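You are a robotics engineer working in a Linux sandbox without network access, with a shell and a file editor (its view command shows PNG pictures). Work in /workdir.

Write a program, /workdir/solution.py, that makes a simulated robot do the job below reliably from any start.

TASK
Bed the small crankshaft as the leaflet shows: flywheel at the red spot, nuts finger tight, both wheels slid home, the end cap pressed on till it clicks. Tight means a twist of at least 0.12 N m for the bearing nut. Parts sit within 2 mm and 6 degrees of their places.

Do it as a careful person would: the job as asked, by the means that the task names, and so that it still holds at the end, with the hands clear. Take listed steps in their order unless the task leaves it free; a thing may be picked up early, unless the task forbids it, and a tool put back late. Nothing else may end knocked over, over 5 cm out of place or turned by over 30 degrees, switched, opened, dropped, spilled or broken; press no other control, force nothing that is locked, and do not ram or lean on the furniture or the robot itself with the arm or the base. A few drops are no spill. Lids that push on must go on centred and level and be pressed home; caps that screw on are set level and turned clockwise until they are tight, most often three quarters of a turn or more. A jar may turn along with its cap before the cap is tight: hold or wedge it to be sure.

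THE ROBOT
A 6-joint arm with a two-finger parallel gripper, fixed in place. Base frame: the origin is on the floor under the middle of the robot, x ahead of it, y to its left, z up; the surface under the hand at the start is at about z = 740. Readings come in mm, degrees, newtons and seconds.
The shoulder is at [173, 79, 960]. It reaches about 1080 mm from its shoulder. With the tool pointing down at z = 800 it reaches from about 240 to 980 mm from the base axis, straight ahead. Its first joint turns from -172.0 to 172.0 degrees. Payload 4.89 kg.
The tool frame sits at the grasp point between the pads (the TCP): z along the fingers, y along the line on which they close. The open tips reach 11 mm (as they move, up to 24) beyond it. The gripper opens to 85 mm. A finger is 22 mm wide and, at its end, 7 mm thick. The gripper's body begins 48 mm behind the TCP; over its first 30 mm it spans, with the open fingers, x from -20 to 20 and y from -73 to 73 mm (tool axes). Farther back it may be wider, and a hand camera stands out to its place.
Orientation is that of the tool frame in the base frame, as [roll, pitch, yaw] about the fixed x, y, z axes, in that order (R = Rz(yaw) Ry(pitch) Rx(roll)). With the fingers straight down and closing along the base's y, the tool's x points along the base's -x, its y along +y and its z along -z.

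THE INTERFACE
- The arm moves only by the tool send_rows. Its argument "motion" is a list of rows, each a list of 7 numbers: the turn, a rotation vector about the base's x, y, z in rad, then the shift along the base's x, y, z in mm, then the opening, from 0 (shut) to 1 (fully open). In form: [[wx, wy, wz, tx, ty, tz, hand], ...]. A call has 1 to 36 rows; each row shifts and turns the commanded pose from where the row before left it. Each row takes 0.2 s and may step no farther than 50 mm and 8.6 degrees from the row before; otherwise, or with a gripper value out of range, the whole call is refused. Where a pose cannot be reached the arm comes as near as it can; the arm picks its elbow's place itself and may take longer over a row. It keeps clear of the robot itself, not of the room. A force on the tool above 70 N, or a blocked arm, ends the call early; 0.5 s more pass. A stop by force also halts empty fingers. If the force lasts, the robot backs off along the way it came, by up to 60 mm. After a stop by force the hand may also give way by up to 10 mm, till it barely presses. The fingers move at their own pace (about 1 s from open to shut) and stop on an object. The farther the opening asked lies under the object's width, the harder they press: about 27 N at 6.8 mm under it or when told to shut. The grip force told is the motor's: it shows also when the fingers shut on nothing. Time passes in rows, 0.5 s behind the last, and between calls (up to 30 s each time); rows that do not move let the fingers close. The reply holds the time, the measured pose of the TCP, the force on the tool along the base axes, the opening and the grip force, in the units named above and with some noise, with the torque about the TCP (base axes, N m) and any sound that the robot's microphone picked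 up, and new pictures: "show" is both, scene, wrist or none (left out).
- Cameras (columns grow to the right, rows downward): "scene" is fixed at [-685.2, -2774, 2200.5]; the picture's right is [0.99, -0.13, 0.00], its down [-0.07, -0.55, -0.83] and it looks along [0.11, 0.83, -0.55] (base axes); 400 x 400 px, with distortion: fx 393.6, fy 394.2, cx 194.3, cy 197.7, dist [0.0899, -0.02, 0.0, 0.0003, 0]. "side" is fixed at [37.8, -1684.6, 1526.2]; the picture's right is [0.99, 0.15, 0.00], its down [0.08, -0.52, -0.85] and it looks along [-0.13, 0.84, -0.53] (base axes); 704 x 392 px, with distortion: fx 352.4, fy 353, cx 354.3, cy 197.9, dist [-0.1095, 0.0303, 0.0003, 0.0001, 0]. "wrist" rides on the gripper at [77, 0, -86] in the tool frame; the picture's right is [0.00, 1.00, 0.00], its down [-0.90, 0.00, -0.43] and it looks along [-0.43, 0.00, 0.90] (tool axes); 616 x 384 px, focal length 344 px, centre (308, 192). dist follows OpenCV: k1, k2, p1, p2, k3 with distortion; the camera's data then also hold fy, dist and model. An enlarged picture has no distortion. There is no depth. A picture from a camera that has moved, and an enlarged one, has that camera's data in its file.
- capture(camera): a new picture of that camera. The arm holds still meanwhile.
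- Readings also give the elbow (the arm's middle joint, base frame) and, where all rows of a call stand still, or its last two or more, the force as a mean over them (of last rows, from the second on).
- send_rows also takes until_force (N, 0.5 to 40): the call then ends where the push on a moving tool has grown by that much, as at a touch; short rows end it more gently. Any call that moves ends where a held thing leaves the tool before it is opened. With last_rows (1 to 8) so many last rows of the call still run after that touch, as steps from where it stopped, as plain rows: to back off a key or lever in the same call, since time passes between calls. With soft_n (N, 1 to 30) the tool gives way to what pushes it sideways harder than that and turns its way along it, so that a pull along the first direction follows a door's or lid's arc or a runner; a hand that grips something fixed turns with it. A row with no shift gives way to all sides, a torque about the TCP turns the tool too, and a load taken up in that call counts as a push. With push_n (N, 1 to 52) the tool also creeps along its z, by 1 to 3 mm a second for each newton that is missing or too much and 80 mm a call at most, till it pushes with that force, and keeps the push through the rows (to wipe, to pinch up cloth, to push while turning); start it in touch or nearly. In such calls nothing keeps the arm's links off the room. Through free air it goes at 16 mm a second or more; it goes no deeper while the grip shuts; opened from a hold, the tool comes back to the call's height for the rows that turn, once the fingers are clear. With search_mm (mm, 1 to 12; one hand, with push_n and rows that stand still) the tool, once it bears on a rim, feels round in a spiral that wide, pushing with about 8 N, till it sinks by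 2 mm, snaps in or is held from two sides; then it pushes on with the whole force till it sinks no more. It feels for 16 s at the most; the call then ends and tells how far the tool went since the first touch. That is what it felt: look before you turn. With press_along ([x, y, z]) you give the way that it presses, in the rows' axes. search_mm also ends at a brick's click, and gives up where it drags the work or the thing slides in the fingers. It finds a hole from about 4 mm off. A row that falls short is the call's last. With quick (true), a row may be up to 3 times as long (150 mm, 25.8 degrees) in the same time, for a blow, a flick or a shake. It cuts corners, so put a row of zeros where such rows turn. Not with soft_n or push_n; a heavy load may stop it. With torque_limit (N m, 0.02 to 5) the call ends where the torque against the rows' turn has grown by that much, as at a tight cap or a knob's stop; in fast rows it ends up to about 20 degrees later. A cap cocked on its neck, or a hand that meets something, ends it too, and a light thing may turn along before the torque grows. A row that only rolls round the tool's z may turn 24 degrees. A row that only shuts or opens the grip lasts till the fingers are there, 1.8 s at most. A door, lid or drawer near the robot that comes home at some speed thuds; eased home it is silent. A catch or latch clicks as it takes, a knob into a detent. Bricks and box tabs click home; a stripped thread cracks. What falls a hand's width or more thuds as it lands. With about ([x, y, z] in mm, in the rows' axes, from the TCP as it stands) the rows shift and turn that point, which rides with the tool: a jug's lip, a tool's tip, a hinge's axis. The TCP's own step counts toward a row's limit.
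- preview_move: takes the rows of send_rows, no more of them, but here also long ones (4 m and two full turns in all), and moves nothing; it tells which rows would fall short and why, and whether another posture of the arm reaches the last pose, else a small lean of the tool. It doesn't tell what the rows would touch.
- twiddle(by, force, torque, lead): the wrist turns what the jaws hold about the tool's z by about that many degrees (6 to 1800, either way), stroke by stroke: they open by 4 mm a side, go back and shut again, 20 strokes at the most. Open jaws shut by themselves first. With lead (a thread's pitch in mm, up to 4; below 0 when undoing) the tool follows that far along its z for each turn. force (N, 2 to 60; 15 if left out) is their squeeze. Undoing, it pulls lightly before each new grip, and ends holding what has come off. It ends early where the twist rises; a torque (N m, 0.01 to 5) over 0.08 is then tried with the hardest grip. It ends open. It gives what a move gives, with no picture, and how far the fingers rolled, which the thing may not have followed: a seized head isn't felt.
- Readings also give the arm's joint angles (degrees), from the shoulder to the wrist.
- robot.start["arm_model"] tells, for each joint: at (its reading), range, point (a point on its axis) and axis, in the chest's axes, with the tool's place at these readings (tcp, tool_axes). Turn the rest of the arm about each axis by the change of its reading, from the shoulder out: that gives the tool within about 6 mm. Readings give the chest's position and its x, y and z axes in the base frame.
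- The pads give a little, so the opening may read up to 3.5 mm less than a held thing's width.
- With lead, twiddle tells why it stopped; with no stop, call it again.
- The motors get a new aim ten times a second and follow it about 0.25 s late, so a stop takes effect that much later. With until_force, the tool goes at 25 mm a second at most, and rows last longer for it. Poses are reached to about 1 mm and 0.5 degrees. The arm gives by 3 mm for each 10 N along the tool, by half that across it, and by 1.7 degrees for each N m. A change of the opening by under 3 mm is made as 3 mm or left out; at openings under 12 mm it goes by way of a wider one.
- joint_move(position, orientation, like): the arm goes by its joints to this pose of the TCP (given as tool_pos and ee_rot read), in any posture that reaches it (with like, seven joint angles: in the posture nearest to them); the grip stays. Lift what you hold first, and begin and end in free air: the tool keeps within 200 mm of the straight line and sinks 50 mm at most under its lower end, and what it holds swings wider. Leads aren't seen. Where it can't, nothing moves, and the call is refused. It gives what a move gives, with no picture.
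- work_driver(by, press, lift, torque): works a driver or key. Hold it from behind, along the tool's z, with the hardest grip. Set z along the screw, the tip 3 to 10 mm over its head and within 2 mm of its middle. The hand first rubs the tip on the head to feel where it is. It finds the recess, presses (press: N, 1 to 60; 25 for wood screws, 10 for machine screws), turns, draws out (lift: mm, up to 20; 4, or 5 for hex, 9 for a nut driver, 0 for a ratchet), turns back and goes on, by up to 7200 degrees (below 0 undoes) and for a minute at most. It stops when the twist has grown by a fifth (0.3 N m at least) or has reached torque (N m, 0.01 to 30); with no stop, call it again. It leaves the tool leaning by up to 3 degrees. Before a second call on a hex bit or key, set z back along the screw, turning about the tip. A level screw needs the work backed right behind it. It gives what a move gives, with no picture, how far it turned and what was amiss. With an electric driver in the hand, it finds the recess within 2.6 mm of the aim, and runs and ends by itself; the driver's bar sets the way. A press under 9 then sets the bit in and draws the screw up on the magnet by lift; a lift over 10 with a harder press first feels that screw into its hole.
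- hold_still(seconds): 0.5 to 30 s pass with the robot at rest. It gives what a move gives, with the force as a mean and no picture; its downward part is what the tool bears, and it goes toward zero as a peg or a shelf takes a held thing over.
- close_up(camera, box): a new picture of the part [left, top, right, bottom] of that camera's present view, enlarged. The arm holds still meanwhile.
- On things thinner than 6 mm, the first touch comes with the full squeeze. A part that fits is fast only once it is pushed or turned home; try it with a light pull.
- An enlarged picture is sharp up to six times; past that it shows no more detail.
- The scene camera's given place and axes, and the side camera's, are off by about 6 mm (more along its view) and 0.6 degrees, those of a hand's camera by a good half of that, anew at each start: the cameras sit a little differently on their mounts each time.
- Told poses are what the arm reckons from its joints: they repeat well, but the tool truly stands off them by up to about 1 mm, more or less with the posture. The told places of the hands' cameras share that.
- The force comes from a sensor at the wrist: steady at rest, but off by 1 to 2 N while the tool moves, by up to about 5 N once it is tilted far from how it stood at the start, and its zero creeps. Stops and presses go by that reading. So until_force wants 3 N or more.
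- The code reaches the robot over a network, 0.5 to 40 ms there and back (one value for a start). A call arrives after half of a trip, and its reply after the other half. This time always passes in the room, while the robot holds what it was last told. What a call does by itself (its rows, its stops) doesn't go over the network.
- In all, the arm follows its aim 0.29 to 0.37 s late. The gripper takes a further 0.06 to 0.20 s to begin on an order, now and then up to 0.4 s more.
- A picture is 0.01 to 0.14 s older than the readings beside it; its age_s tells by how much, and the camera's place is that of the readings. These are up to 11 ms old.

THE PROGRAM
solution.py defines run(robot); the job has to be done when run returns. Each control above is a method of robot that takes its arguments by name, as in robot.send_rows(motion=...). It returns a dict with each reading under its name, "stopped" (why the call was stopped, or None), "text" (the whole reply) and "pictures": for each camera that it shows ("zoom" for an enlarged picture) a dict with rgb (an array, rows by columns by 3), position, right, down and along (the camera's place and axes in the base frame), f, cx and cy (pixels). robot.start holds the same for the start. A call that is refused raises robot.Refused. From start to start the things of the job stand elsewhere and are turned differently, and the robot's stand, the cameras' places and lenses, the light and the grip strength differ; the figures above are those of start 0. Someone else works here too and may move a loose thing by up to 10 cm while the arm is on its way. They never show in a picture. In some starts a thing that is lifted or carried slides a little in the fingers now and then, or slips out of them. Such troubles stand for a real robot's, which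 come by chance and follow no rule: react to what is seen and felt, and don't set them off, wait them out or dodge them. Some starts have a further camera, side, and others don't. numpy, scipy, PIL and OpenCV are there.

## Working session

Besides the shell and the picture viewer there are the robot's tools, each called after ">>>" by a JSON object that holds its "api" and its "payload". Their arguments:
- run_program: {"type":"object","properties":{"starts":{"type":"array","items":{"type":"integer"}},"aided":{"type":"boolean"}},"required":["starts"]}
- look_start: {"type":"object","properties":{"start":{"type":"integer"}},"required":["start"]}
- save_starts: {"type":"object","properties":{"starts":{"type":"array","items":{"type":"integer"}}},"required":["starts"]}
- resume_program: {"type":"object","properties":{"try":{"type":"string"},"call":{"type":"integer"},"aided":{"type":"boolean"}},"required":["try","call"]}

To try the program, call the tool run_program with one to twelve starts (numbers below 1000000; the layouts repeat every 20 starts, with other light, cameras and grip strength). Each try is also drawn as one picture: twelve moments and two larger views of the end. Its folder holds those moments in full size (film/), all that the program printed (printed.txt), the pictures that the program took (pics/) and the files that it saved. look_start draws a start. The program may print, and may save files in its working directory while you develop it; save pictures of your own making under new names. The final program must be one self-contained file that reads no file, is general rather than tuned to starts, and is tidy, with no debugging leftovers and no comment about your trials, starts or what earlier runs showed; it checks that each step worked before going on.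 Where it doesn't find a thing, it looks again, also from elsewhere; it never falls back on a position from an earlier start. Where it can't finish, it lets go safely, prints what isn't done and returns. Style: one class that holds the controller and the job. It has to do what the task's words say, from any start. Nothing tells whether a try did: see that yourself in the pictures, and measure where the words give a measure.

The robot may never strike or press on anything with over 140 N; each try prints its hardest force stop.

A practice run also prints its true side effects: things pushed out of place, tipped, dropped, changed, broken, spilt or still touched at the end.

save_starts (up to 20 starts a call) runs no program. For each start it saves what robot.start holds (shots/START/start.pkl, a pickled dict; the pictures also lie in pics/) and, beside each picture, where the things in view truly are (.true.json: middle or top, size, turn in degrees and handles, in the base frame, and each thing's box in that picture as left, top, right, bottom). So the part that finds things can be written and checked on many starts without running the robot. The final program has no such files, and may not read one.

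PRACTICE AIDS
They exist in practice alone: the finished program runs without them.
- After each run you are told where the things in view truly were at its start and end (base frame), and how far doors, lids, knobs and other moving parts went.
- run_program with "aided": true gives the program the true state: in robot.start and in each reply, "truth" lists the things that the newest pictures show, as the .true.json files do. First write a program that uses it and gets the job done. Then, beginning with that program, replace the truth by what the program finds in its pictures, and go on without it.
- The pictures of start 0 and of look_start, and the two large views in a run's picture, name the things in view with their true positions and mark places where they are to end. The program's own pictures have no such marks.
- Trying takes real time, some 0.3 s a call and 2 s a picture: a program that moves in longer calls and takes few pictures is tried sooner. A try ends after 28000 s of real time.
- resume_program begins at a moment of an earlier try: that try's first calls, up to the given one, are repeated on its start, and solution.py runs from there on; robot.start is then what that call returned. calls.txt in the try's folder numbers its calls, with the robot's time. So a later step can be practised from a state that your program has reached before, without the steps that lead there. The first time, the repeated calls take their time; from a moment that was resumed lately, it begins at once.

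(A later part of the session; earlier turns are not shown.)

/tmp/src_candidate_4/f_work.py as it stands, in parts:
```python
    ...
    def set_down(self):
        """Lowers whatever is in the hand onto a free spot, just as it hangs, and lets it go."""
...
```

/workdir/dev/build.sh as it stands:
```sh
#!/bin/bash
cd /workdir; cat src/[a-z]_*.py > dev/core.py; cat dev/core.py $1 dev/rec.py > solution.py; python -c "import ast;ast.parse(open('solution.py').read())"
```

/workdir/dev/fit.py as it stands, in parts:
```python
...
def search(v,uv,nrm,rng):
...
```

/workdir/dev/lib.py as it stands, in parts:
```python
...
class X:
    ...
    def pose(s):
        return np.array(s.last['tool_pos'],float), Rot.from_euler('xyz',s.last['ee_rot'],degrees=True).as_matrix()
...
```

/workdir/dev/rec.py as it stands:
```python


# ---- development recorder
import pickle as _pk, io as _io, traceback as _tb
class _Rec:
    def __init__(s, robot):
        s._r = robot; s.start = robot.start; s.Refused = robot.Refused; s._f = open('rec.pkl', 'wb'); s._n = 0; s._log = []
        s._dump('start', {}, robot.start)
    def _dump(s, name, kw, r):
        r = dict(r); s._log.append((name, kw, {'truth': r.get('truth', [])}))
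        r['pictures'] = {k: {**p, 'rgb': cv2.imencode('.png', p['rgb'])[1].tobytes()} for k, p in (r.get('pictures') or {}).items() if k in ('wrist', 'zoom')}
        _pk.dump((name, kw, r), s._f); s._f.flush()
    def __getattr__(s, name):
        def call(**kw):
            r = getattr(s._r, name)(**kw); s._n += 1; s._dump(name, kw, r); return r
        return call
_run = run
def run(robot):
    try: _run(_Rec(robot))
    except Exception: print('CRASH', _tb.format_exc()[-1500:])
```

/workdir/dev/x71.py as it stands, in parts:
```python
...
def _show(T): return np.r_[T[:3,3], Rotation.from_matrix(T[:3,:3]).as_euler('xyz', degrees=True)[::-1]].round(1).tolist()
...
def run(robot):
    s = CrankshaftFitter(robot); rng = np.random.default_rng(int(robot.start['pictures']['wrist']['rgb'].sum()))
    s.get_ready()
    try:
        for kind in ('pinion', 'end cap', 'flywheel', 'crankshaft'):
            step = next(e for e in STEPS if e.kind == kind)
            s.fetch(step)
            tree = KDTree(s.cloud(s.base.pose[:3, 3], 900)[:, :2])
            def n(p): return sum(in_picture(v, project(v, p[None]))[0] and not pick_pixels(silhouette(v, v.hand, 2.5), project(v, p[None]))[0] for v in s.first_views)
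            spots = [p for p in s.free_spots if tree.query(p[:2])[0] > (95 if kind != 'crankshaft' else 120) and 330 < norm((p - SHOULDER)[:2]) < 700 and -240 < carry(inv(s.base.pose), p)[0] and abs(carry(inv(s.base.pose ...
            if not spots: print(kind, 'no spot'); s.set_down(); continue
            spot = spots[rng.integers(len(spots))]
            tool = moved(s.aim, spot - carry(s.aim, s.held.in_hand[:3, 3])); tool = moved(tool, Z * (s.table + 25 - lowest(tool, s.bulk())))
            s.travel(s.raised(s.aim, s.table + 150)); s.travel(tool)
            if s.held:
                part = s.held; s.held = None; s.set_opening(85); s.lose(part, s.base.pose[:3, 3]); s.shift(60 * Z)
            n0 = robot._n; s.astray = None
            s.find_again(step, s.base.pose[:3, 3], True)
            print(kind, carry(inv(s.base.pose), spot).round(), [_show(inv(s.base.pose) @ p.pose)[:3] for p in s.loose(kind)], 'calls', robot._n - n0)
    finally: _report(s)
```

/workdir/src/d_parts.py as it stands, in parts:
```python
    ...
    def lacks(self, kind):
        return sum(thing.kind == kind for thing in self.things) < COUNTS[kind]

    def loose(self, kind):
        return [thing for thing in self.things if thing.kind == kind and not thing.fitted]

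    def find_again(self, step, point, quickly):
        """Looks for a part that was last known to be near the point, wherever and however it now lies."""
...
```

```bash
for i in $(seq 57); do pgrep -f "python3.13 t72" >/dev/null || break; sleep 10; done; wc -l /tmp/t72.txt; python - <<'EOF'
import re
L=open('/tmp/t72.txt').read().splitlines(); same=0; more=0
for l in L:
    p=l.split(' | ')
    if len(p)<3: print(l[:150]); continue
    def r(x):
        m=re.search(r'off([\d.]+)',x); return float(m[1]) if m else 99
    n=[int(x.split()[0][1:]) for x in p[1:]]; more+=n[1]>n[0]
    if r(p[1])<2.5 and r(p[2])<2.5: same+=1
    else: print(l[:170])
print('same',same,'more spaces',more)
EOF
```

```text
137 /tmp/t72.txt
('045_start141', 171, 178, 'flyw') ERR FileNotFoundError(2, 'No such file or directory')
043_start147 665 nut [138.0, 316.0, 42.0] | n6 rank0 pts90>90 off0.1 12s | n6 rank0 pts90>69 off12.6 6s
028_start129 833 keep [-43.0, 325.0, 24.0] | n3 rank0 pts573>573 off3.1 11s | n3 rank0 pts573>557 off3.1 13s
028_start129 804 keep [-43.0, 325.0, 24.0] | n3 rank0 pts586>586 off2.9 13s | n4 rank0 pts586>570 off2.9 12s
028_start129 773 keep [-43.0, 325.0, 24.0] | n3 rank0 pts590>590 off3.3 12s | n3 rank0 pts590>576 off3.3 12s
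028_start129 708 keep [-43.0, 325.0, 24.0] | n3 rank0 pts567>567 off2.9 12s | n3 rank0 pts567>545 off2.9 11s
028_start129 614 keep [-43.0, 325.0, 24.0] | n4 rank0 pts578>578 off3.1 11s | n8 rank0 pts578>563 off3.0 11s
028_start129 582 keep [-43.0, 324.0, 24.0] | n3 rank0 pts569>569 off2.8 11s | n6 rank0 pts569>551 off0.3 11s
028_start129 550 keep [-43.0, 325.0, 24.0] | n3 rank0 pts565>565 off3.0 13s | n7 rank0 pts565>548 off3.0 12s
028_start129 519 keep [-43.0, 325.0, 23.0] | n3 rank0 pts590>590 off3.0 12s | n4 rank0 pts590>571 off3.0 12s
028_start129 486 keep [-43.0, 325.0, 24.0] | n3 rank0 pts567>567 off2.8 12s | n3 rank0 pts567>554 off2.8 13s
028_start129 424 keep [-43.0, 325.0, 24.0] | n3 rank0 pts570>570 off2.8 13s | n4 rank0 pts570>556 off2.8 12s
028_start129 360 keep [-43.0, 325.0, 24.0] | n3 rank0 pts582>582 off2.9 12s | n3 rank0 pts582>563 off2.9 12s
028_start128 466 nut [106.0, -47.0, 50.0] | n5 rank0 pts87>87 MISS 58s | n5 rank0 pts87>46 MISS 62s
026_start105 429 nut [-15.0, 1.0, 41.0] | n3 rank2 pts1436>1436 MISS 57s | n3 rank2 pts1436>1431 MISS 58s
026_start105 397 nut [-17.0, -13.0, 36.0] | n3 rank2 pts1263>1263 MISS 65s | n3 rank2 pts1263>1263 MISS 63s
026_start105 322 nut [-14.0, -0.0, 40.0] | n3 rank2 pts1270>1270 MISS 60s | n3 rank2 pts1270>1270 MISS 59s
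025_start9 764 oiler [106.0, 49.0, 64.0] | n3 rank0 pts731>731 off17.5 58s | n5 rank0 pts731>518 off16.8 31s
025_start9 533 nut [-20.0, -21.0, 64.0] | n3 rank2 pts1267>1267 MISS 60s | n3 rank2 pts1267>1232 MISS 62s
025_start9 490 nut [-20.0, -9.0, 71.0] | n3 rank2 pts1301>1301 MISS 56s | n3 rank2 pts1301>1234 MISS 59s
025_start9 446 nut [-13.0, -2.0, 41.0] | n3 rank2 pts1285>1285 MISS 55s | n3 rank2 pts1285>1285 MISS 55s
025_start9 403 nut [-14.0, -4.0, 44.0] | n3 rank2 pts1281>1281 MISS 60s | n3 rank2 pts1281>1279 MISS 60s
025_start9 324 nut [-13.0, -2.0, 42.0] | n2 rank1 pts1223>1223 MISS 57s | n2 rank1 pts1223>1223 MISS 58s
025_start8 600 nut [-16.0, 12.0, 41.0] | n5 rank2 pts1522>1522 MISS 62s | n5 rank2 pts1522>1428 MISS 63s
025_start8 571 nut [-11.0, 3.0, 47.0] | n4 rank3 pts1562>1562 MISS 58s | n4 rank3 pts1562>1435 MISS 60s
same 112 more spaces 25
```

```bash
pkill -f "python3.13 t72"; cd /workdir; python - <<'EOF'
import re
L=open('/tmp/t72.txt').read().splitlines(); n=0
for l in L:
    p=l.split(' | ')
    if len(p)<3: continue
    n+=1; k=[re.search(r'rank(\d+)',x) for x in p[1:]]; k=[int(m[1]) if m else -1 for m in k]; m=['MISS' in x for x in p[1:]]
    if k[0]!=k[1] or m[0]!=m[1]: print(l[:160])
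print(n)
EOF
python - <<'EOF'
s=open('/workdir/dev/x71.py').read()
s=s.replace("for kind in ('pinion', 'end cap', 'flywheel', 'crankshaft'):","for kind in ('flywheel', 'crankshaft', 'pinion', 'end cap'):")
s=s.replace("(95 if kind != 'crankshaft' else 120)","(85 if kind != 'crankshaft' else 105)").replace("[1]) < 450 and","[1]) < 470 and")
s=s.replace("print(kind, 'no spot'); s.set_down(); continue","print(kind, 'no spot'); s.set_down(); s.astray = None; s.find_again(step, s.base.pose[:3, 3], True); print([_show(inv(s.base.pose) @ p.pose)[:3] for p in s.loose(kind)]); continue")
s=s.replace("'calls', robot._n - n0)\n","'calls', robot._n - n0)\n            if s.lacks(kind): break\n")
open('/workdir/dev/x71.py','w').write(s)
EOF
bash dev/build.sh dev/x71.py
```

```text
140
```

>>> {"api": "run_program", "payload": {"starts": [141,324,147,153]}}

```text
start 141: the program ran to its end; ended at 572 s after 264 calls; force stops 0; side effects: none; picture: runs/046_start141/film.png
truly, at the start (base frame, mm): small crankshaft middle [780.0, -143.0, 774.0], turned 180.0 degrees; half bearing middle [850.0, 232.0, 749.0], turned -126.0 degrees; half bearing middle [698.0, 44.0, 749.0], turned -99.0 degrees; bearing keep middle [844.0, 26.0, 745.0], turned 65.0 degrees; wick oiler middle [726.0, -90.0, 754.0], turned -21.0 degrees; half bearing middle [791.0, 252.0, 749.0], turned -85.0 degrees; half bearing middle [559.0, 148.0, 749.0], turned -72.0 degrees; bearing keep middle [873.0, 129.0, 745.0], turned -28.0 degrees; flywheel middle [665.0, -364.0, 801.0], turned 90.0 degrees; road pinion middle [790.0, 185.0, 784.0], turned -90.0 degrees; bearing nut middle [752.0, 71.0, 745.0], turned 150.0 degrees; bearing nut middle [758.0, -319.0, 745.0], turned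 -62.0 degrees; end cap middle [795.0, -352.0, 784.0], turned 90.0 degrees; double gear middle [640.0, -665.0, 755.0], turned -90.0 degrees
truly, at the end (base frame, mm): small crankshaft middle [473.0, -536.0, 763.0], turned 90.0 degrees; half bearing middle [850.0, 232.0, 749.0], turned -126.0 degrees; half bearing middle [698.0, 44.0, 749.0], turned -99.0 degrees; bearing keep middle [844.0, 26.0, 745.0], turned 65.0 degrees; half bearing middle [791.0, 252.0, 749.0], turned -85.0 degrees; half bearing middle [559.0, 148.0, 749.0], turned -72.0 degrees; bearing keep middle [873.0, 129.0, 745.0], turned -28.0 degrees; flywheel middle [476.0, 277.0, 790.0], turned 180.0 degrees; road pinion middle [644.0, 285.0, 752.0], turned -97.0 degrees; end cap middle [475.0, -243.0, 751.0], turned -180.0 degrees
flywheel [-188.  424.   -0.] [[-184.0, 417.1, 50.2]] calls 28
crankshaft [-188. -392.    0.] [[-187.3, -392.9, 32.6]] calls 38
pinion [-20. 448.  -0.] [[-16.3, 424.7, 11.5]] calls 34
end cap no spot
[[-185.4, -102.8, 11.1]]
drops 0 moved 4 plans 4 offerF 0 slideF 0 rolls []

start 324: the program ran to its end; ended at 444 s after 229 calls; force stops 0; side effects: none; picture: runs/046_start324/film.png
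truly, at the start (base frame, mm): 
truly, at the end (base frame, mm): 
The flywheel slipped out of the fingers and has to be found again.
flywheel [-68. 448.  -0.] [[-68.3, 501.8, 11.8]] calls 25
crankshaft [-164. -416.    0.] [[-138.8, -417.9, 13.9]] calls 27
pinion [-212.  424.   -0.] [[-210.4, 400.7, 11.6]] calls 27
end cap no spot
[[-165.4, -199.6, 11.4]]
drops 1 moved 3 plans 4 offerF 0 slideF 0 rolls []

start 147: the program ran to its end; ended at 558 s after 248 calls; force stops 0; side effects: none; picture: runs/046_start147/film.png
truly, at the start (base frame, mm): small crankshaft middle [780.0, -193.0, 774.0], turned -180.0 degrees; half bearing middle [967.0, 104.0, 749.0], turned -147.0 degrees; half bearing middle [619.0, -25.0, 749.0], turned -60.0 degrees; bearing keep middle [778.0, 62.0, 745.0], turned 46.0 degrees; half bearing middle [400.0, 30.0, 749.0], turned 122.0 degrees; half bearing middle [635.0, 73.0, 749.0], turned -123.0 degrees; bearing keep middle [713.0, 213.0, 745.0], turned -87.0 degrees; wick oiler middle [661.0, 21.0, 754.0], turned 74.0 degrees; flywheel middle [665.0, -414.0, 801.0], turned 90.0 degrees; road pinion middle [790.0, 135.0, 784.0], turned -90.0 degrees; bearing nut middle [815.0, -8.0, 745.0], turned 140.0 degrees; bearing nut middle [834.0, -186.0, 745.0], turned -53.0 degrees; end cap middle [795.0, -402.0, 784.0], turned 90.0 degrees
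truly, at the end (base frame, mm): small crankshaft middle [445.0, -562.0, 753.0], turned -178.0 degrees; half bearing middle [967.0, 104.0, 749.0], turned -147.0 degrees; half bearing middle [619.0, -25.0, 749.0], turned -60.0 degrees; bearing keep middle [778.0, 62.0, 745.0], turned 46.0 degrees; half bearing middle [400.0, 30.0, 749.0], turned 122.0 degrees; half bearing middle [635.0, 73.0, 749.0], turned -123.0 degrees; bearing keep middle [713.0, 213.0, 745.0], turned -87.0 degrees; flywheel middle [525.0, 238.0, 790.0], turned 180.0 degrees; end cap middle [378.0, -366.0, 751.0], turned -180.0 degrees; double gear middle [640.0, -715.0, 755.0], turned -90.0 degrees
flywheel [-140.  424.   -0.] [[-135.4, 427.4, 50.9]] calls 26
crankshaft [-236. -368.    0.] [[-205.6, -368.2, 13.9]] calls 34
pinion no spot
[[-188.7, -55.9, 18.5]]
end cap no spot
[[-281.6, -175.8, 11.5]]
drops 0 moved 4 plans 4 offerF 0 slideF 0 rolls []

start 153: the program ran to its end; ended at 542 s after 251 calls; force stops 0; side effects: none; picture: runs/046_start153/film.png
truly, at the start (base frame, mm): small crankshaft middle [730.0, -293.0, 774.0], turned 180.0 degrees; half bearing middle [495.0, -370.0, 749.0], turned -89.0 degrees; half bearing middle [575.0, -79.0, 749.0], turned -123.0 degrees; bearing keep middle [430.0, -274.0, 745.0], turned 152.0 degrees; half bearing middle [670.0, -107.0, 749.0], turned 109.0 degrees; half bearing middle [734.0, -48.0, 749.0], turned -61.0 degrees; bearing keep middle [756.0, 104.0, 745.0], turned 0.0 degrees; flywheel middle [615.0, -514.0, 801.0], turned 90.0 degrees; road pinion middle [740.0, 35.0, 784.0], turned -90.0 degrees; bearing nut middle [806.0, -233.0, 745.0], turned -116.0 degrees; bearing nut middle [815.0, -288.0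, 745.0], turned -146.0 degrees; bearing nut middle [777.0, -459.0, 745.0], turned -135.0 degrees; end cap middle [745.0, -502.0, 784.0], turned 90.0 degrees
truly, at the end (base frame, mm): small crankshaft middle [367.0, -565.0, 753.0], turned 180.0 degrees; half bearing middle [495.0, -370.0, 749.0], turned -89.0 degrees; half bearing middle [575.0, -79.0, 749.0], turned -123.0 degrees; bearing keep middle [430.0, -274.0, 745.0], turned 152.0 degrees; half bearing middle [670.0, -107.0, 749.0], turned 109.0 degrees; half bearing middle [734.0, -48.0, 749.0], turned -61.0 degrees; bearing keep middle [756.0, 104.0, 745.0], turned 0.0 degrees; flywheel middle [453.0, 111.0, 790.0], turned 180.0 degrees; road pinion middle [641.0, 132.0, 752.0], turned -30.0 degrees; end cap middle [373.0, -370.0, 751.0], turned 0.0 degrees
flywheel [-164.  400.    0.] [[-157.2, 401.2, 50.4]] calls 26
crankshaft no spot
[[-234.4, -272.2, 13.8]]
pinion [ 28. 448.   0.] [[31.1, 421.9, 11.9]] calls 35
end cap no spot
[[-237.8, -80.0, 11.3]]
drops 0 moved 4 plans 4 offerF 0 slideF 0 rolls []
```

```bash
cd /workdir; cat src/[a-z]_*.py > solution.py; python -m py_compile solution.py && echo ok; awk 'length>120' solution.py | wc -l; grep -n -i -E 'open\(|truth|pickle|imwrite|savez|np\.save' solution.py; wc -l solution.py; md5sum solution.py; cp solution.py /tmp/final_candidate_5.py; rm -rf /tmp/src_candidate_5; cp -r src /tmp/src_candidate_5; diff /tmp/final_candidate_3.py solution.py
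```

```text
ok
0
1981 solution.py
aedd71af1f567b17d45e55757ed260bf  solution.py
1280c1280
<     def novelties(self, pairs):
---
>     def novelties(self, pairs, height):
1283c1283,1284
<         pairs are the first views of the table, each with a new one from the same place.
---
>         pairs are the first views of the table, each with a new one from the same place. Two of them
>         have to agree; but where only one covers the table, all that it shows below that height counts.
1290c1291
<         seen, filled = np.zeros((2, *grid.shape[:3]), np.int8)
---
>         covering, seen, filled = np.zeros((3, *grid.shape[:3]), np.int8)
1292,1293c1293,1294
<             was = silhouette(view, self.first_parts, 3)
<             blind = was & silhouette(view, fixtures, 2) | silhouette(view, parts + view.hand, 2.5)
---
>             was, hand = silhouette(view, self.first_parts, 3), silhouette(view, view.hand, 2.5)
>             blind = was & silhouette(view, fixtures, 2) | silhouette(view, parts, 2.5) | hand
1298a1300
>             covering += in_picture(view, pixels) & ~pick_pixels(hand, pixels)
1301c1303
<         filled = (filled >= 2) & (filled > 0.75 * seen)
---
>         filled = (filled > 0.75 * seen) & ((filled >= 2) | (covering[..., :1] < 2) & (grid[..., 2] < height))
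1311c1313,1314
<         spaces = [space for space in self.novelties(pairs) if norm(np.ptp(space[:, :2], axis=0)) > 0.7 * model.size]
---
>         spaces = [space for space in self.novelties(pairs, 2 * model.size)
>                   if norm(np.ptp(space[:, :2], axis=0)) > 0.7 * model.size]
1331c1334
<         for poses in itertools.islice(likely_poses(kind, points), lots if len(views) > 1 else 0):
---
>         for poses in itertools.islice(likely_poses(kind, self.pared(points, views)), lots if len(views) > 1 else 0):
1337a1341,1349
> 
>     def pared(self, points, views):
>         """The points without those through which one of the pictures shows the bare table."""
>         free = np.zeros(len(points), bool)
>         for view in views:
>             pixels, scale = project(view, points), view.f / norm(points.mean(0) - view.pose[:3, 3])
>             bare = ndimage.distance_transform_edt(~foreground(view, self.table_tint)) > 4 * scale
>             free |= in_picture(view, pixels) & pick_pixels(bare, pixels)
>         return points[~free] if (~free).sum() >= 10 else points
```

>>> {"api": "run_program", "payload": {"starts": [330,331,332,333,334,335,336,337,338,339]}}

```text
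start 330: the program ran to its end; ended at 1399 s after 514 calls; force stops 0; side effects: none; picture: runs/047_start330/film.png
truly, at the start (base frame, mm): 
truly, at the end (base frame, mm): small crankshaft middle [498.0, 364.0, 805.0], turned -136.0 degrees; half bearing middle [531.0, 332.0, 806.0], turned 135.0 degrees; half bearing middle [530.0, 332.0, 824.0], turned -45.0 degrees; bearing keep middle [530.0, 332.0, 838.0], turned -135.0 degrees; wick oiler middle [530.0, 332.0, 848.0], turned -60.0 degrees; half bearing middle [459.0, 403.0, 806.0], turned 135.0 degrees; half bearing middle [459.0, 403.0, 824.0], turned -45.0 degrees; bearing keep middle [459.0, 403.0, 838.0], turned -135.0 degrees; wick oiler middle [459.0, 403.0, 848.0], turned 114.0 degrees; flywheel middle [552.0, 311.0, 814.0], turned -155.0 degrees; road pinion middle [439.0, 424.0, 814.0], turned -135.0 degrees; bearing nut middle [511.0, 313.0, 848.0], turned 41.0 degrees; bearing nut middle [479.0, 422.0, 848.0], turned -139.0 degrees; bearing nut middle [441.0, 384.0, 848.0], turned -88.0 degrees; bearing nut middle [549.0, 351.0, 848.0], turned 152.0 degrees; end cap middle [568.0, 294.0, 815.0], turned -138.0 degrees
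The crankshaft is bedded, with all parts on.

start 331: the program ran to its end; ended at 1547 s after 513 calls; force stops 0; side effects: none; picture: runs/047_start331/film.png
truly, at the start (base frame, mm): small crankshaft middle [730.0, 7.0, 774.0], turned 180.0 degrees; half bearing middle [800.0, 234.0, 749.0], turned -171.0 degrees; half bearing middle [637.0, 171.0, 749.0], turned -65.0 degrees; bearing keep middle [703.0, 357.0, 745.0], turned 177.0 degrees; wick oiler middle [696.0, 249.0, 754.0], turned -87.0 degrees; half bearing middle [581.0, 263.0, 749.0], turned 127.0 degrees; half bearing middle [522.0, 209.0, 749.0], turned -90.0 degrees; bearing keep middle [458.0, 385.0, 745.0], turned -174.0 degrees; wick oiler middle [676.0, 216.0, 754.0], turned -8.0 degrees; flywheel middle [615.0, -214.0, 801.0], turned 90.0 degrees; road pinion middle [740.0, 335.0, 784.0], turned -90.0 degrees; bearing nut middle [714.0, 186.0, 745.0], turned -45.0 degrees; bearing nut middle [815.0, 139.0, 745.0], turned -112.0 degrees; bearing nut middle [736.0, -154.0, 745.0], turned -137.0 degrees; end cap middle [745.0, -202.0, 784.0], turned 90.0 degrees
truly, at the end (base frame, mm): small crankshaft middle [610.0, 6.0, 805.0], turned 1.0 degrees; half bearing middle [610.0, 60.0, 806.0], turned -90.0 degrees; half bearing middle [610.0, 60.0, 824.0], turned -90.0 degrees; bearing keep middle [610.0, 60.0, 838.0], turned 180.0 degrees; wick oiler middle [610.0, 60.0, 848.0], turned -117.0 degrees; half bearing middle [610.0, -40.0, 806.0], turned 90.0 degrees; half bearing middle [610.0, -40.0, 824.0], turned -90.0 degrees; bearing keep middle [610.0, -40.0, 838.0], turned 180.0 degrees; wick oiler middle [610.0, -40.0, 848.0], turned -23.0 degrees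; flywheel middle [610.0, -71.0, 814.0], turned 100.0 degrees; road pinion middle [610.0, 89.0, 814.0], turned -176.0 degrees; bearing nut middle [583.0, -40.0, 848.0], turned -64.0 degrees; bearing nut middle [637.0, 60.0, 848.0], turned -124.0 degrees; bearing nut middle [583.0, 60.0, 848.0], turned -73.0 degrees; bearing nut middle [637.0, -40.0, 848.0], turned 108.0 degrees; end cap middle [610.0, -94.0, 815.0], turned 6.0 degrees
The crankshaft is bedded, with all parts on.

start 332: the program ran to its end; ended at 1361 s after 471 calls; force stops 0; side effects: none; picture: runs/047_start332/film.png
truly, at the start (base frame, mm): 
truly, at the end (base frame, mm): small crankshaft middle [436.0, -498.0, 805.0], turned -44.0 degrees; half bearing middle [403.0, -531.0, 806.0], turned 45.0 degrees; half bearing middle [402.0, -530.0, 824.0], turned -135.0 degrees; bearing keep middle [403.0, -530.0, 838.0], turned -45.0 degrees; wick oiler middle [403.0, -530.0, 848.0], turned 178.0 degrees; half bearing middle [474.0, -460.0, 806.0], turned 45.0 degrees; half bearing middle [474.0, -459.0, 824.0], turned -135.0 degrees; bearing keep middle [474.0, -460.0, 838.0], turned -45.0 degrees; wick oiler middle [474.0, -460.0, 848.0], turned 121.0 degrees; flywheel middle [381.0, -552.0, 814.0], turned 92.0 degrees; road pinion middle [494.0, -439.0, 814.0], turned 135.0 degrees; bearing nut middle [493.0, -479.0, 848.0], turned -171.0 degrees; bearing nut middle [384.0, -511.0, 848.0], turned -171.0 degrees; bearing nut middle [422.0, -550.0, 848.0], turned -179.0 degrees; bearing nut middle [455.0, -441.0, 848.0], turned 121.0 degrees; leaflet middle [708.0, -705.0, 873.0], turned -134.0 degrees
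The crankshaft is bedded, with all parts on.

start 333: the program ran to its end; ended at 1499 s after 503 calls; force stops 0; side effects: none; picture: runs/047_start333/film.png
truly, at the start (base frame, mm): small crankshaft middle [730.0, -293.0, 774.0], turned -180.0 degrees; half bearing middle [495.0, -370.0, 749.0], turned -89.0 degrees; half bearing middle [575.0, -78.0, 749.0], turned -123.0 degrees; bearing keep middle [430.0, -274.0, 745.0], turned 152.0 degrees; wick oiler middle [539.0, 132.0, 754.0], turned -144.0 degrees; half bearing middle [671.0, -107.0, 749.0], turned 109.0 degrees; half bearing middle [734.0, -47.0, 749.0], turned -61.0 degrees; bearing keep middle [756.0, 105.0, 745.0], turned 0.0 degrees; wick oiler middle [608.0, -159.0, 754.0], turned 142.0 degrees; flywheel middle [615.0, -514.0, 801.0], turned 90.0 degrees; road pinion middle [740.0, 35.0, 784.0], turned -90.0 degrees; bearing nut middle [807.0, -232.0, 745.0], turned -116.0 degrees; end cap middle [745.0, -502.0, 784.0], turned 90.0 degrees
truly, at the end (base frame, mm): small crankshaft middle [610.0, -294.0, 805.0], turned 178.0 degrees; half bearing middle [610.0, -239.0, 806.0], turned -90.0 degrees; half bearing middle [611.0, -340.0, 824.0], turned -90.0 degrees; bearing keep middle [610.0, -340.0, 838.0], turned -180.0 degrees; wick oiler middle [610.0, -340.0, 848.0], turned 170.0 degrees; half bearing middle [610.0, -340.0, 806.0], turned 90.0 degrees; half bearing middle [610.0, -239.0, 824.0], turned -90.0 degrees; bearing keep middle [610.0, -240.0, 838.0], turned 0.0 degrees; wick oiler middle [609.0, -240.0, 848.0], turned -158.0 degrees; flywheel middle [610.0, -370.0, 814.0], turned 93.0 degrees; road pinion middle [610.0, -210.0, 814.0], turned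 -180.0 degrees; bearing nut middle [583.0, -340.0, 848.0], turned -124.0 degrees; bearing nut middle [637.0, -240.0, 848.0], turned -124.0 degrees; bearing nut middle [637.0, -340.0, 848.0], turned -72.0 degrees; bearing nut middle [583.0, -240.0, 848.0], turned -12.0 degrees; end cap middle [610.0, -393.0, 815.0], turned 169.0 degrees
The crankshaft is bedded, with all parts on.

start 334: the program ran to its end; ended at 1391 s after 471 calls; force stops 0; side effects: none; picture: runs/047_start334/film.png
truly, at the start (base frame, mm): 
truly, at the end (base frame, mm): small crankshaft middle [610.0, -244.0, 805.0], turned 179.0 degrees; half bearing middle [610.0, -290.0, 806.0], turned -90.0 degrees; half bearing middle [610.0, -290.0, 824.0], turned -90.0 degrees; bearing keep middle [610.0, -290.0, 838.0], turned 180.0 degrees; wick oiler middle [610.0, -190.0, 848.0], turned 143.0 degrees; half bearing middle [610.0, -190.0, 806.0], turned 90.0 degrees; half bearing middle [610.0, -190.0, 824.0], turned -90.0 degrees; bearing keep middle [610.0, -190.0, 838.0], turned 180.0 degrees; wick oiler middle [610.0, -290.0, 848.0], turned -71.0 degrees; flywheel middle [610.0, -321.0, 814.0], turned 162.0 degrees; bearing nut middle [583.0, -290.0, 848.0], turned 170.0 degrees; bearing nut middle [583.0, -190.0, 848.0], turned 42.0 degrees; bearing nut middle [637.0, -290.0, 848.0], turned -77.0 degrees; bearing nut middle [637.0, -190.0, 848.0], turned 112.0 degrees; end cap middle [610.0, -344.0, 815.0], turned 39.0 degrees; leaflet middle [945.0, -266.0, 873.0], turned -93.0 degrees
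The crankshaft is bedded, with all parts on.

start 335: the program ran to its end; ended at 1327 s after 461 calls; force stops 0; side effects: none; picture: runs/047_start335/film.png
truly, at the start (base frame, mm): 
truly, at the end (base frame, mm): small crankshaft middle [610.0, -194.0, 805.0], turned 179.0 degrees; half bearing middle [610.0, -139.0, 806.0], turned -90.0 degrees; half bearing middle [610.0, -240.0, 824.0], turned -90.0 degrees; bearing keep middle [610.0, -240.0, 838.0], turned -180.0 degrees; wick oiler middle [610.0, -140.0, 848.0], turned 5.0 degrees; half bearing middle [610.0, -240.0, 806.0], turned -90.0 degrees; half bearing middle [610.0, -139.0, 824.0], turned -90.0 degrees; bearing keep middle [610.0, -140.0, 838.0], turned 0.0 degrees; wick oiler middle [610.0, -240.0, 848.0], turned -169.0 degrees; flywheel middle [611.0, -270.0, 814.0], turned 165.0 degrees; road pinion middle [610.0, -111.0, 814.0], turned -180.0 degrees; bearing nut middle [583.0, -240.0, 848.0], turned 114.0 degrees; bearing nut middle [637.0, -140.0, 848.0], turned -127.0 degrees; bearing nut middle [637.0, -240.0, 848.0], turned -135.0 degrees; bearing nut middle [583.0, -140.0, 848.0], turned -135.0 degrees; leaflet middle [957.0, -252.0, 873.0], turned -91.0 degrees
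The crankshaft is bedded, with all parts on.

start 336: the program ran to its end; ended at 1393 s after 494 calls; force stops 0; side effects: none; picture: runs/047_start336/film.png
truly, at the start (base frame, mm): small crankshaft middle [730.0, 7.0, 774.0], turned 180.0 degrees; half bearing middle [684.0, -43.0, 749.0], turned 177.0 degrees; half bearing middle [655.0, 182.0, 749.0], turned -115.0 degrees; bearing keep middle [804.0, 363.0, 745.0], turned 79.0 degrees; half bearing middle [612.0, 415.0, 749.0], turned 65.0 degrees; half bearing middle [714.0, 229.0, 749.0], turned -113.0 degrees; bearing keep middle [705.0, 357.0, 745.0], turned 84.0 degrees; flywheel middle [615.0, -214.0, 801.0], turned 90.0 degrees; road pinion middle [740.0, 335.0, 784.0], turned -90.0 degrees; bearing nut middle [802.0, 114.0, 745.0], turned 10.0 degrees; bearing nut middle [793.0, 15.0, 745.0], turned -99.0 degrees; bearing nut middle [815.0, -198.0, 745.0], turned 74.0 degrees; end cap middle [745.0, -202.0, 784.0], turned 90.0 degrees; double gear middle [590.0, -515.0, 755.0], turned -90.0 degrees; double gear middle [700.0, -515.0, 755.0], turned -90.0 degrees
truly, at the end (base frame, mm): small crankshaft middle [610.0, 6.0, 805.0], turned 179.0 degrees; half bearing middle [610.0, 60.0, 806.0], turned -90.0 degrees; half bearing middle [610.0, -40.0, 824.0], turned -90.0 degrees; bearing keep middle [610.0, -40.0, 838.0], turned 0.0 degrees; wick oiler middle [610.0, 60.0, 848.0], turned 20.0 degrees; half bearing middle [610.0, -40.0, 806.0], turned 90.0 degrees; half bearing middle [610.0, 60.0, 824.0], turned -90.0 degrees; bearing keep middle [610.0, 60.0, 838.0], turned 0.0 degrees; wick oiler middle [610.0, -40.0, 848.0], turned -141.0 degrees; flywheel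 middle [610.0, -71.0, 814.0], turned 158.0 degrees; road pinion middle [610.0, 89.0, 814.0], turned -179.0 degrees; bearing nut middle [637.0, -40.0, 848.0], turned -12.0 degrees; bearing nut middle [583.0, -40.0, 848.0], turned -124.0 degrees; bearing nut middle [637.0, 60.0, 848.0], turned -125.0 degrees; bearing nut middle [583.0, 60.0, 848.0], turned 47.0 degrees; end cap middle [610.0, -94.0, 815.0], turned 179.0 degrees
The crankshaft is bedded, with all parts on.

start 337: the program ran to its end; ended at 1512 s after 503 calls; force stops 0; side effects: none; picture: runs/047_start337/film.png
truly, at the start (base frame, mm): small crankshaft middle [680.0, -93.0, 774.0], turned -180.0 degrees; half bearing middle [424.0, -119.0, 749.0], turned 13.0 degrees; half bearing middle [484.0, 112.0, 749.0], turned -96.0 degrees; bearing keep middle [587.0, 313.0, 745.0], turned 5.0 degrees; wick oiler middle [396.0, 128.0, 754.0], turned 18.0 degrees; half bearing middle [796.0, 200.0, 749.0], turned -98.0 degrees; half bearing middle [503.0, 165.0, 749.0], turned -86.0 degrees; bearing keep middle [736.0, 103.0, 745.0], turned -68.0 degrees; wick oiler middle [746.0, 177.0, 754.0], turned -52.0 degrees; flywheel middle [565.0, -314.0, 801.0], turned 90.0 degrees; road pinion middle [690.0, 235.0, 784.0], turned -90.0 degrees; bearing nut middle [741.0, -79.0, 745.0], turned -39.0 degrees; bearing nut middle [662.0, -217.0, 745.0], turned -176.0 degrees; end cap middle [695.0, -302.0, 784.0], turned 90.0 degrees
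truly, at the end (base frame, mm): small crankshaft middle [560.0, -94.0, 805.0], turned 2.0 degrees; half bearing middle [560.0, -140.0, 806.0], turned 90.0 degrees; half bearing middle [560.0, -140.0, 824.0], turned -90.0 degrees; bearing keep middle [560.0, -140.0, 838.0], turned 0.0 degrees; wick oiler middle [560.0, -139.0, 848.0], turned -13.0 degrees; half bearing middle [560.0, -39.0, 806.0], turned -90.0 degrees; half bearing middle [560.0, -39.0, 824.0], turned -90.0 degrees; bearing keep middle [560.0, -40.0, 838.0], turned 0.0 degrees; wick oiler middle [560.0, -40.0, 848.0], turned -67.0 degrees; flywheel middle [560.0, -170.0, 814.0], turned 158.0 degrees; road pinion middle [560.0, -11.0, 814.0], turned -1.0 degrees; bearing nut middle [587.0, -140.0, 848.0], turned -136.0 degrees; bearing nut middle [587.0, -40.0, 848.0], turned -67.0 degrees; bearing nut middle [533.0, -140.0, 848.0], turned 26.0 degrees; bearing nut middle [533.0, -40.0, 848.0], turned 104.0 degrees; leaflet middle [891.0, -93.0, 873.0], turned -90.0 degrees
The crankshaft is bedded, with all parts on.

start 338: the program ran to its end; ended at 2060 s after 767 calls; force stops 0; side effects: none; picture: runs/047_start338/film.png
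truly, at the start (base frame, mm): 
truly, at the end (base frame, mm): small crankshaft middle [560.0, -94.0, 805.0], turned 2.0 degrees; half bearing middle [560.0, -39.0, 824.0], turned -90.0 degrees; half bearing middle [560.0, -39.0, 806.0], turned -90.0 degrees; bearing keep middle [560.0, -40.0, 838.0], turned 0.0 degrees; wick oiler middle [560.0, -40.0, 848.0], turned 121.0 degrees; half bearing middle [560.0, -140.0, 806.0], turned -90.0 degrees; half bearing middle [560.0, -140.0, 824.0], turned -90.0 degrees; bearing keep middle [560.0, -140.0, 838.0], turned -180.0 degrees; wick oiler middle [560.0, -140.0, 848.0], turned 119.0 degrees; flywheel middle [560.0, -170.0, 814.0], turned 115.0 degrees; road pinion middle [560.0, -11.0, 814.0], turned -1.0 degrees; bearing nut middle [587.0, -140.0, 848.0], turned -135.0 degrees; bearing nut middle [587.0, -40.0, 848.0], turned 53.0 degrees; bearing nut middle [533.0, -140.0, 848.0], turned -66.0 degrees; bearing nut middle [533.0, -40.0, 848.0], turned -75.0 degrees; end cap middle [560.0, -193.0, 815.0], turned 178.0 degrees
The half bearing slipped out of the fingers and has to be found again.
The crankshaft slipped out of the fingers and has to be found again.
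The oiler is not seen in its place and has to be found again.
The crankshaft is bedded, with all parts on.

start 339: the program ran to its end; ended at 1427 s after 515 calls; force stops 0; side effects: none; picture: runs/047_start339/film.png
truly, at the start (base frame, mm): 
truly, at the end (base frame, mm): small crankshaft middle [659.0, -94.0, 805.0], turned 179.0 degrees; half bearing middle [660.0, -39.0, 806.0], turned 90.0 degrees; half bearing middle [660.0, -39.0, 824.0], turned -90.0 degrees; bearing keep middle [660.0, -140.0, 838.0], turned -180.0 degrees; wick oiler middle [660.0, -140.0, 848.0], turned -4.0 degrees; half bearing middle [660.0, -140.0, 806.0], turned -90.0 degrees; half bearing middle [660.0, -140.0, 824.0], turned -90.0 degrees; bearing keep middle [660.0, -40.0, 838.0], turned -180.0 degrees; wick oiler middle [660.0, -40.0, 848.0], turned -144.0 degrees; flywheel middle [660.0, -170.0, 814.0], turned 151.0 degrees; bearing nut middle [633.0, -140.0, 848.0], turned 54.0 degrees; bearing nut middle [687.0, -140.0, 848.0], turned -134.0 degrees; bearing nut middle [687.0, -40.0, 848.0], turned -5.0 degrees; bearing nut middle [633.0, -40.0, 848.0], turned -134.0 degrees; end cap middle [660.0, -193.0, 815.0], turned 178.0 degrees; leaflet middle [997.0, -98.0, 873.0], turned -92.0 degrees
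The half bearing slipped out of the fingers and has to be found again.
The crankshaft is bedded, with all parts on.
```

```bash
cd /workdir; cat dev/t61.py; for s in 332 334 335 337 339; do echo $s; ls runs/047_start$s/pics/*.png | tail -8 | xargs -n1 basename | tr '\n' ' '; echo; done; ls runs/047_start332 runs/047_start332/film
```

```text
import sys,cv2,glob,numpy as np
D=f'/workdir/runs/{sys.argv[1]}/pics/'
ims=[]; c=int(sys.argv[2]); w=1480//c
a,b=map(int,sys.argv[3:5]); kind=sys.argv[5] if len(sys.argv)>5 else ''
for p in sorted(glob.glob(D+f'*{kind}.png')):
    n=int(p.split('/')[-1][:3])
    if a<=n<=b:
        im=cv2.resize(cv2.imread(p),(w,w*384//616),interpolation=cv2.INTER_AREA); cv2.putText(im,str(n),(5,15),0,.5,(0,255,255)); ims.append(im)
while len(ims)%c: ims.append(ims[0]*0)
cv2.imwrite('a.png',np.vstack([np.hstack(ims[i:i+c]) for i in range(0,len(ims),c)]))
332
484_zoom.png 495_zoom.png 498_zoom.png 508_zoom.png 509_zoom.png 520_zoom.png 522_zoom.png 524_zoom.png 
334
482_zoom.png 495_zoom.png 500_zoom.png 508_zoom.png 509_zoom.png 519_zoom.png 521_zoom.png 523_zoom.png 
335
473_zoom.png 484_zoom.png 487_zoom.png 497_zoom.png 498_zoom.png 508_zoom.png 510_zoom.png 512_zoom.png 
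337
515_zoom.png 525_zoom.png 526_zoom.png 536_zoom.png 538_zoom.png 540_zoom.png 553_zoom.png 557_zoom.png 
339
530_zoom.png 542_zoom.png 546_zoom.png 555_zoom.png 556_zoom.png 566_zoom.png 568_zoom.png 570_zoom.png 
runs/047_start332:
calls.txt
film
film.png
pics
printed.txt
solution.py

runs/047_start332/film:
00_0s.png
01_41s.png
02_86s.png
03_112s.png
04_160s.png
05_226s.png
06_317s.png
07_485s.png
08_785s.png
09_991s.png
10_1198s.png
11_1361s.png
```

View /workdir/runs/047_start332/film.png

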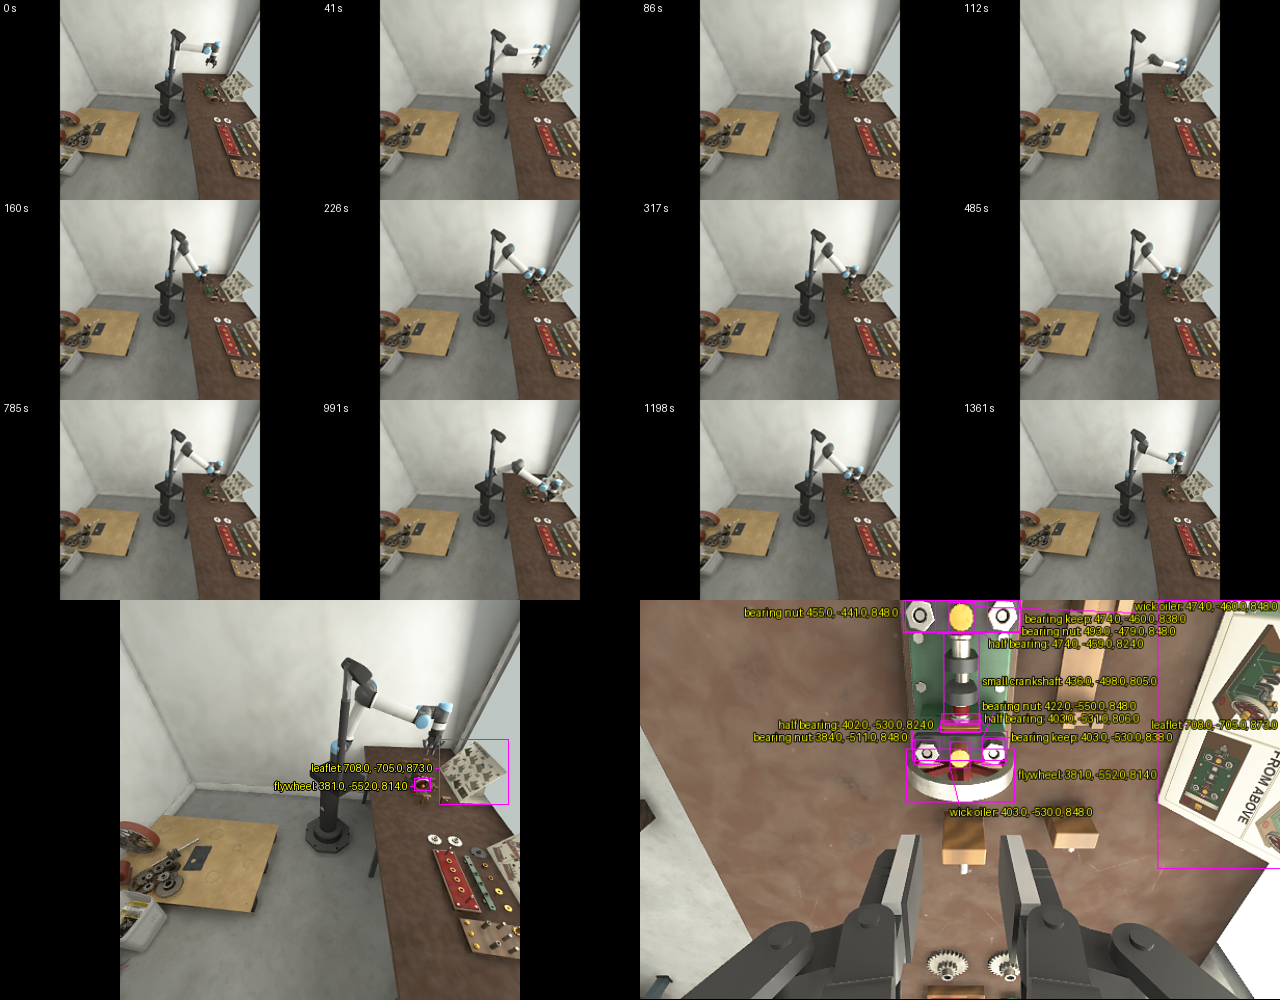

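```bash
cd /workdir/dev; cat > t80.py <<'E'
import sys,cv2,glob,numpy as np
rows=[]
for s in sys.argv[2:]:
    ps=sorted(glob.glob(f'/workdir/runs/{sys.argv[1]}_start{s}/pics/*zoom.png'))[-5:]
    ims=[]
    for p in ps:
        im=cv2.resize(cv2.imread(p),(320,200),interpolation=cv2.INTER_AREA); cv2.putText(im,f"{s}:{p.split('/')[-1][:3]}",(5,15),0,.5,(0,255,255)); ims.append(im)
    rows.append(np.hstack(ims))
cv2.imwrite('a.png',np.vstack(rows))
E
python t80.py 047 332 334 335 337 339; for s in 332 334 335 337 339; do echo $s; tail -25 ../runs/047_start$s/calls.txt | cut -c1-160 | grep -i -E 'click|push_n|until' ; done
```

```text
332
334
335
337
339
```

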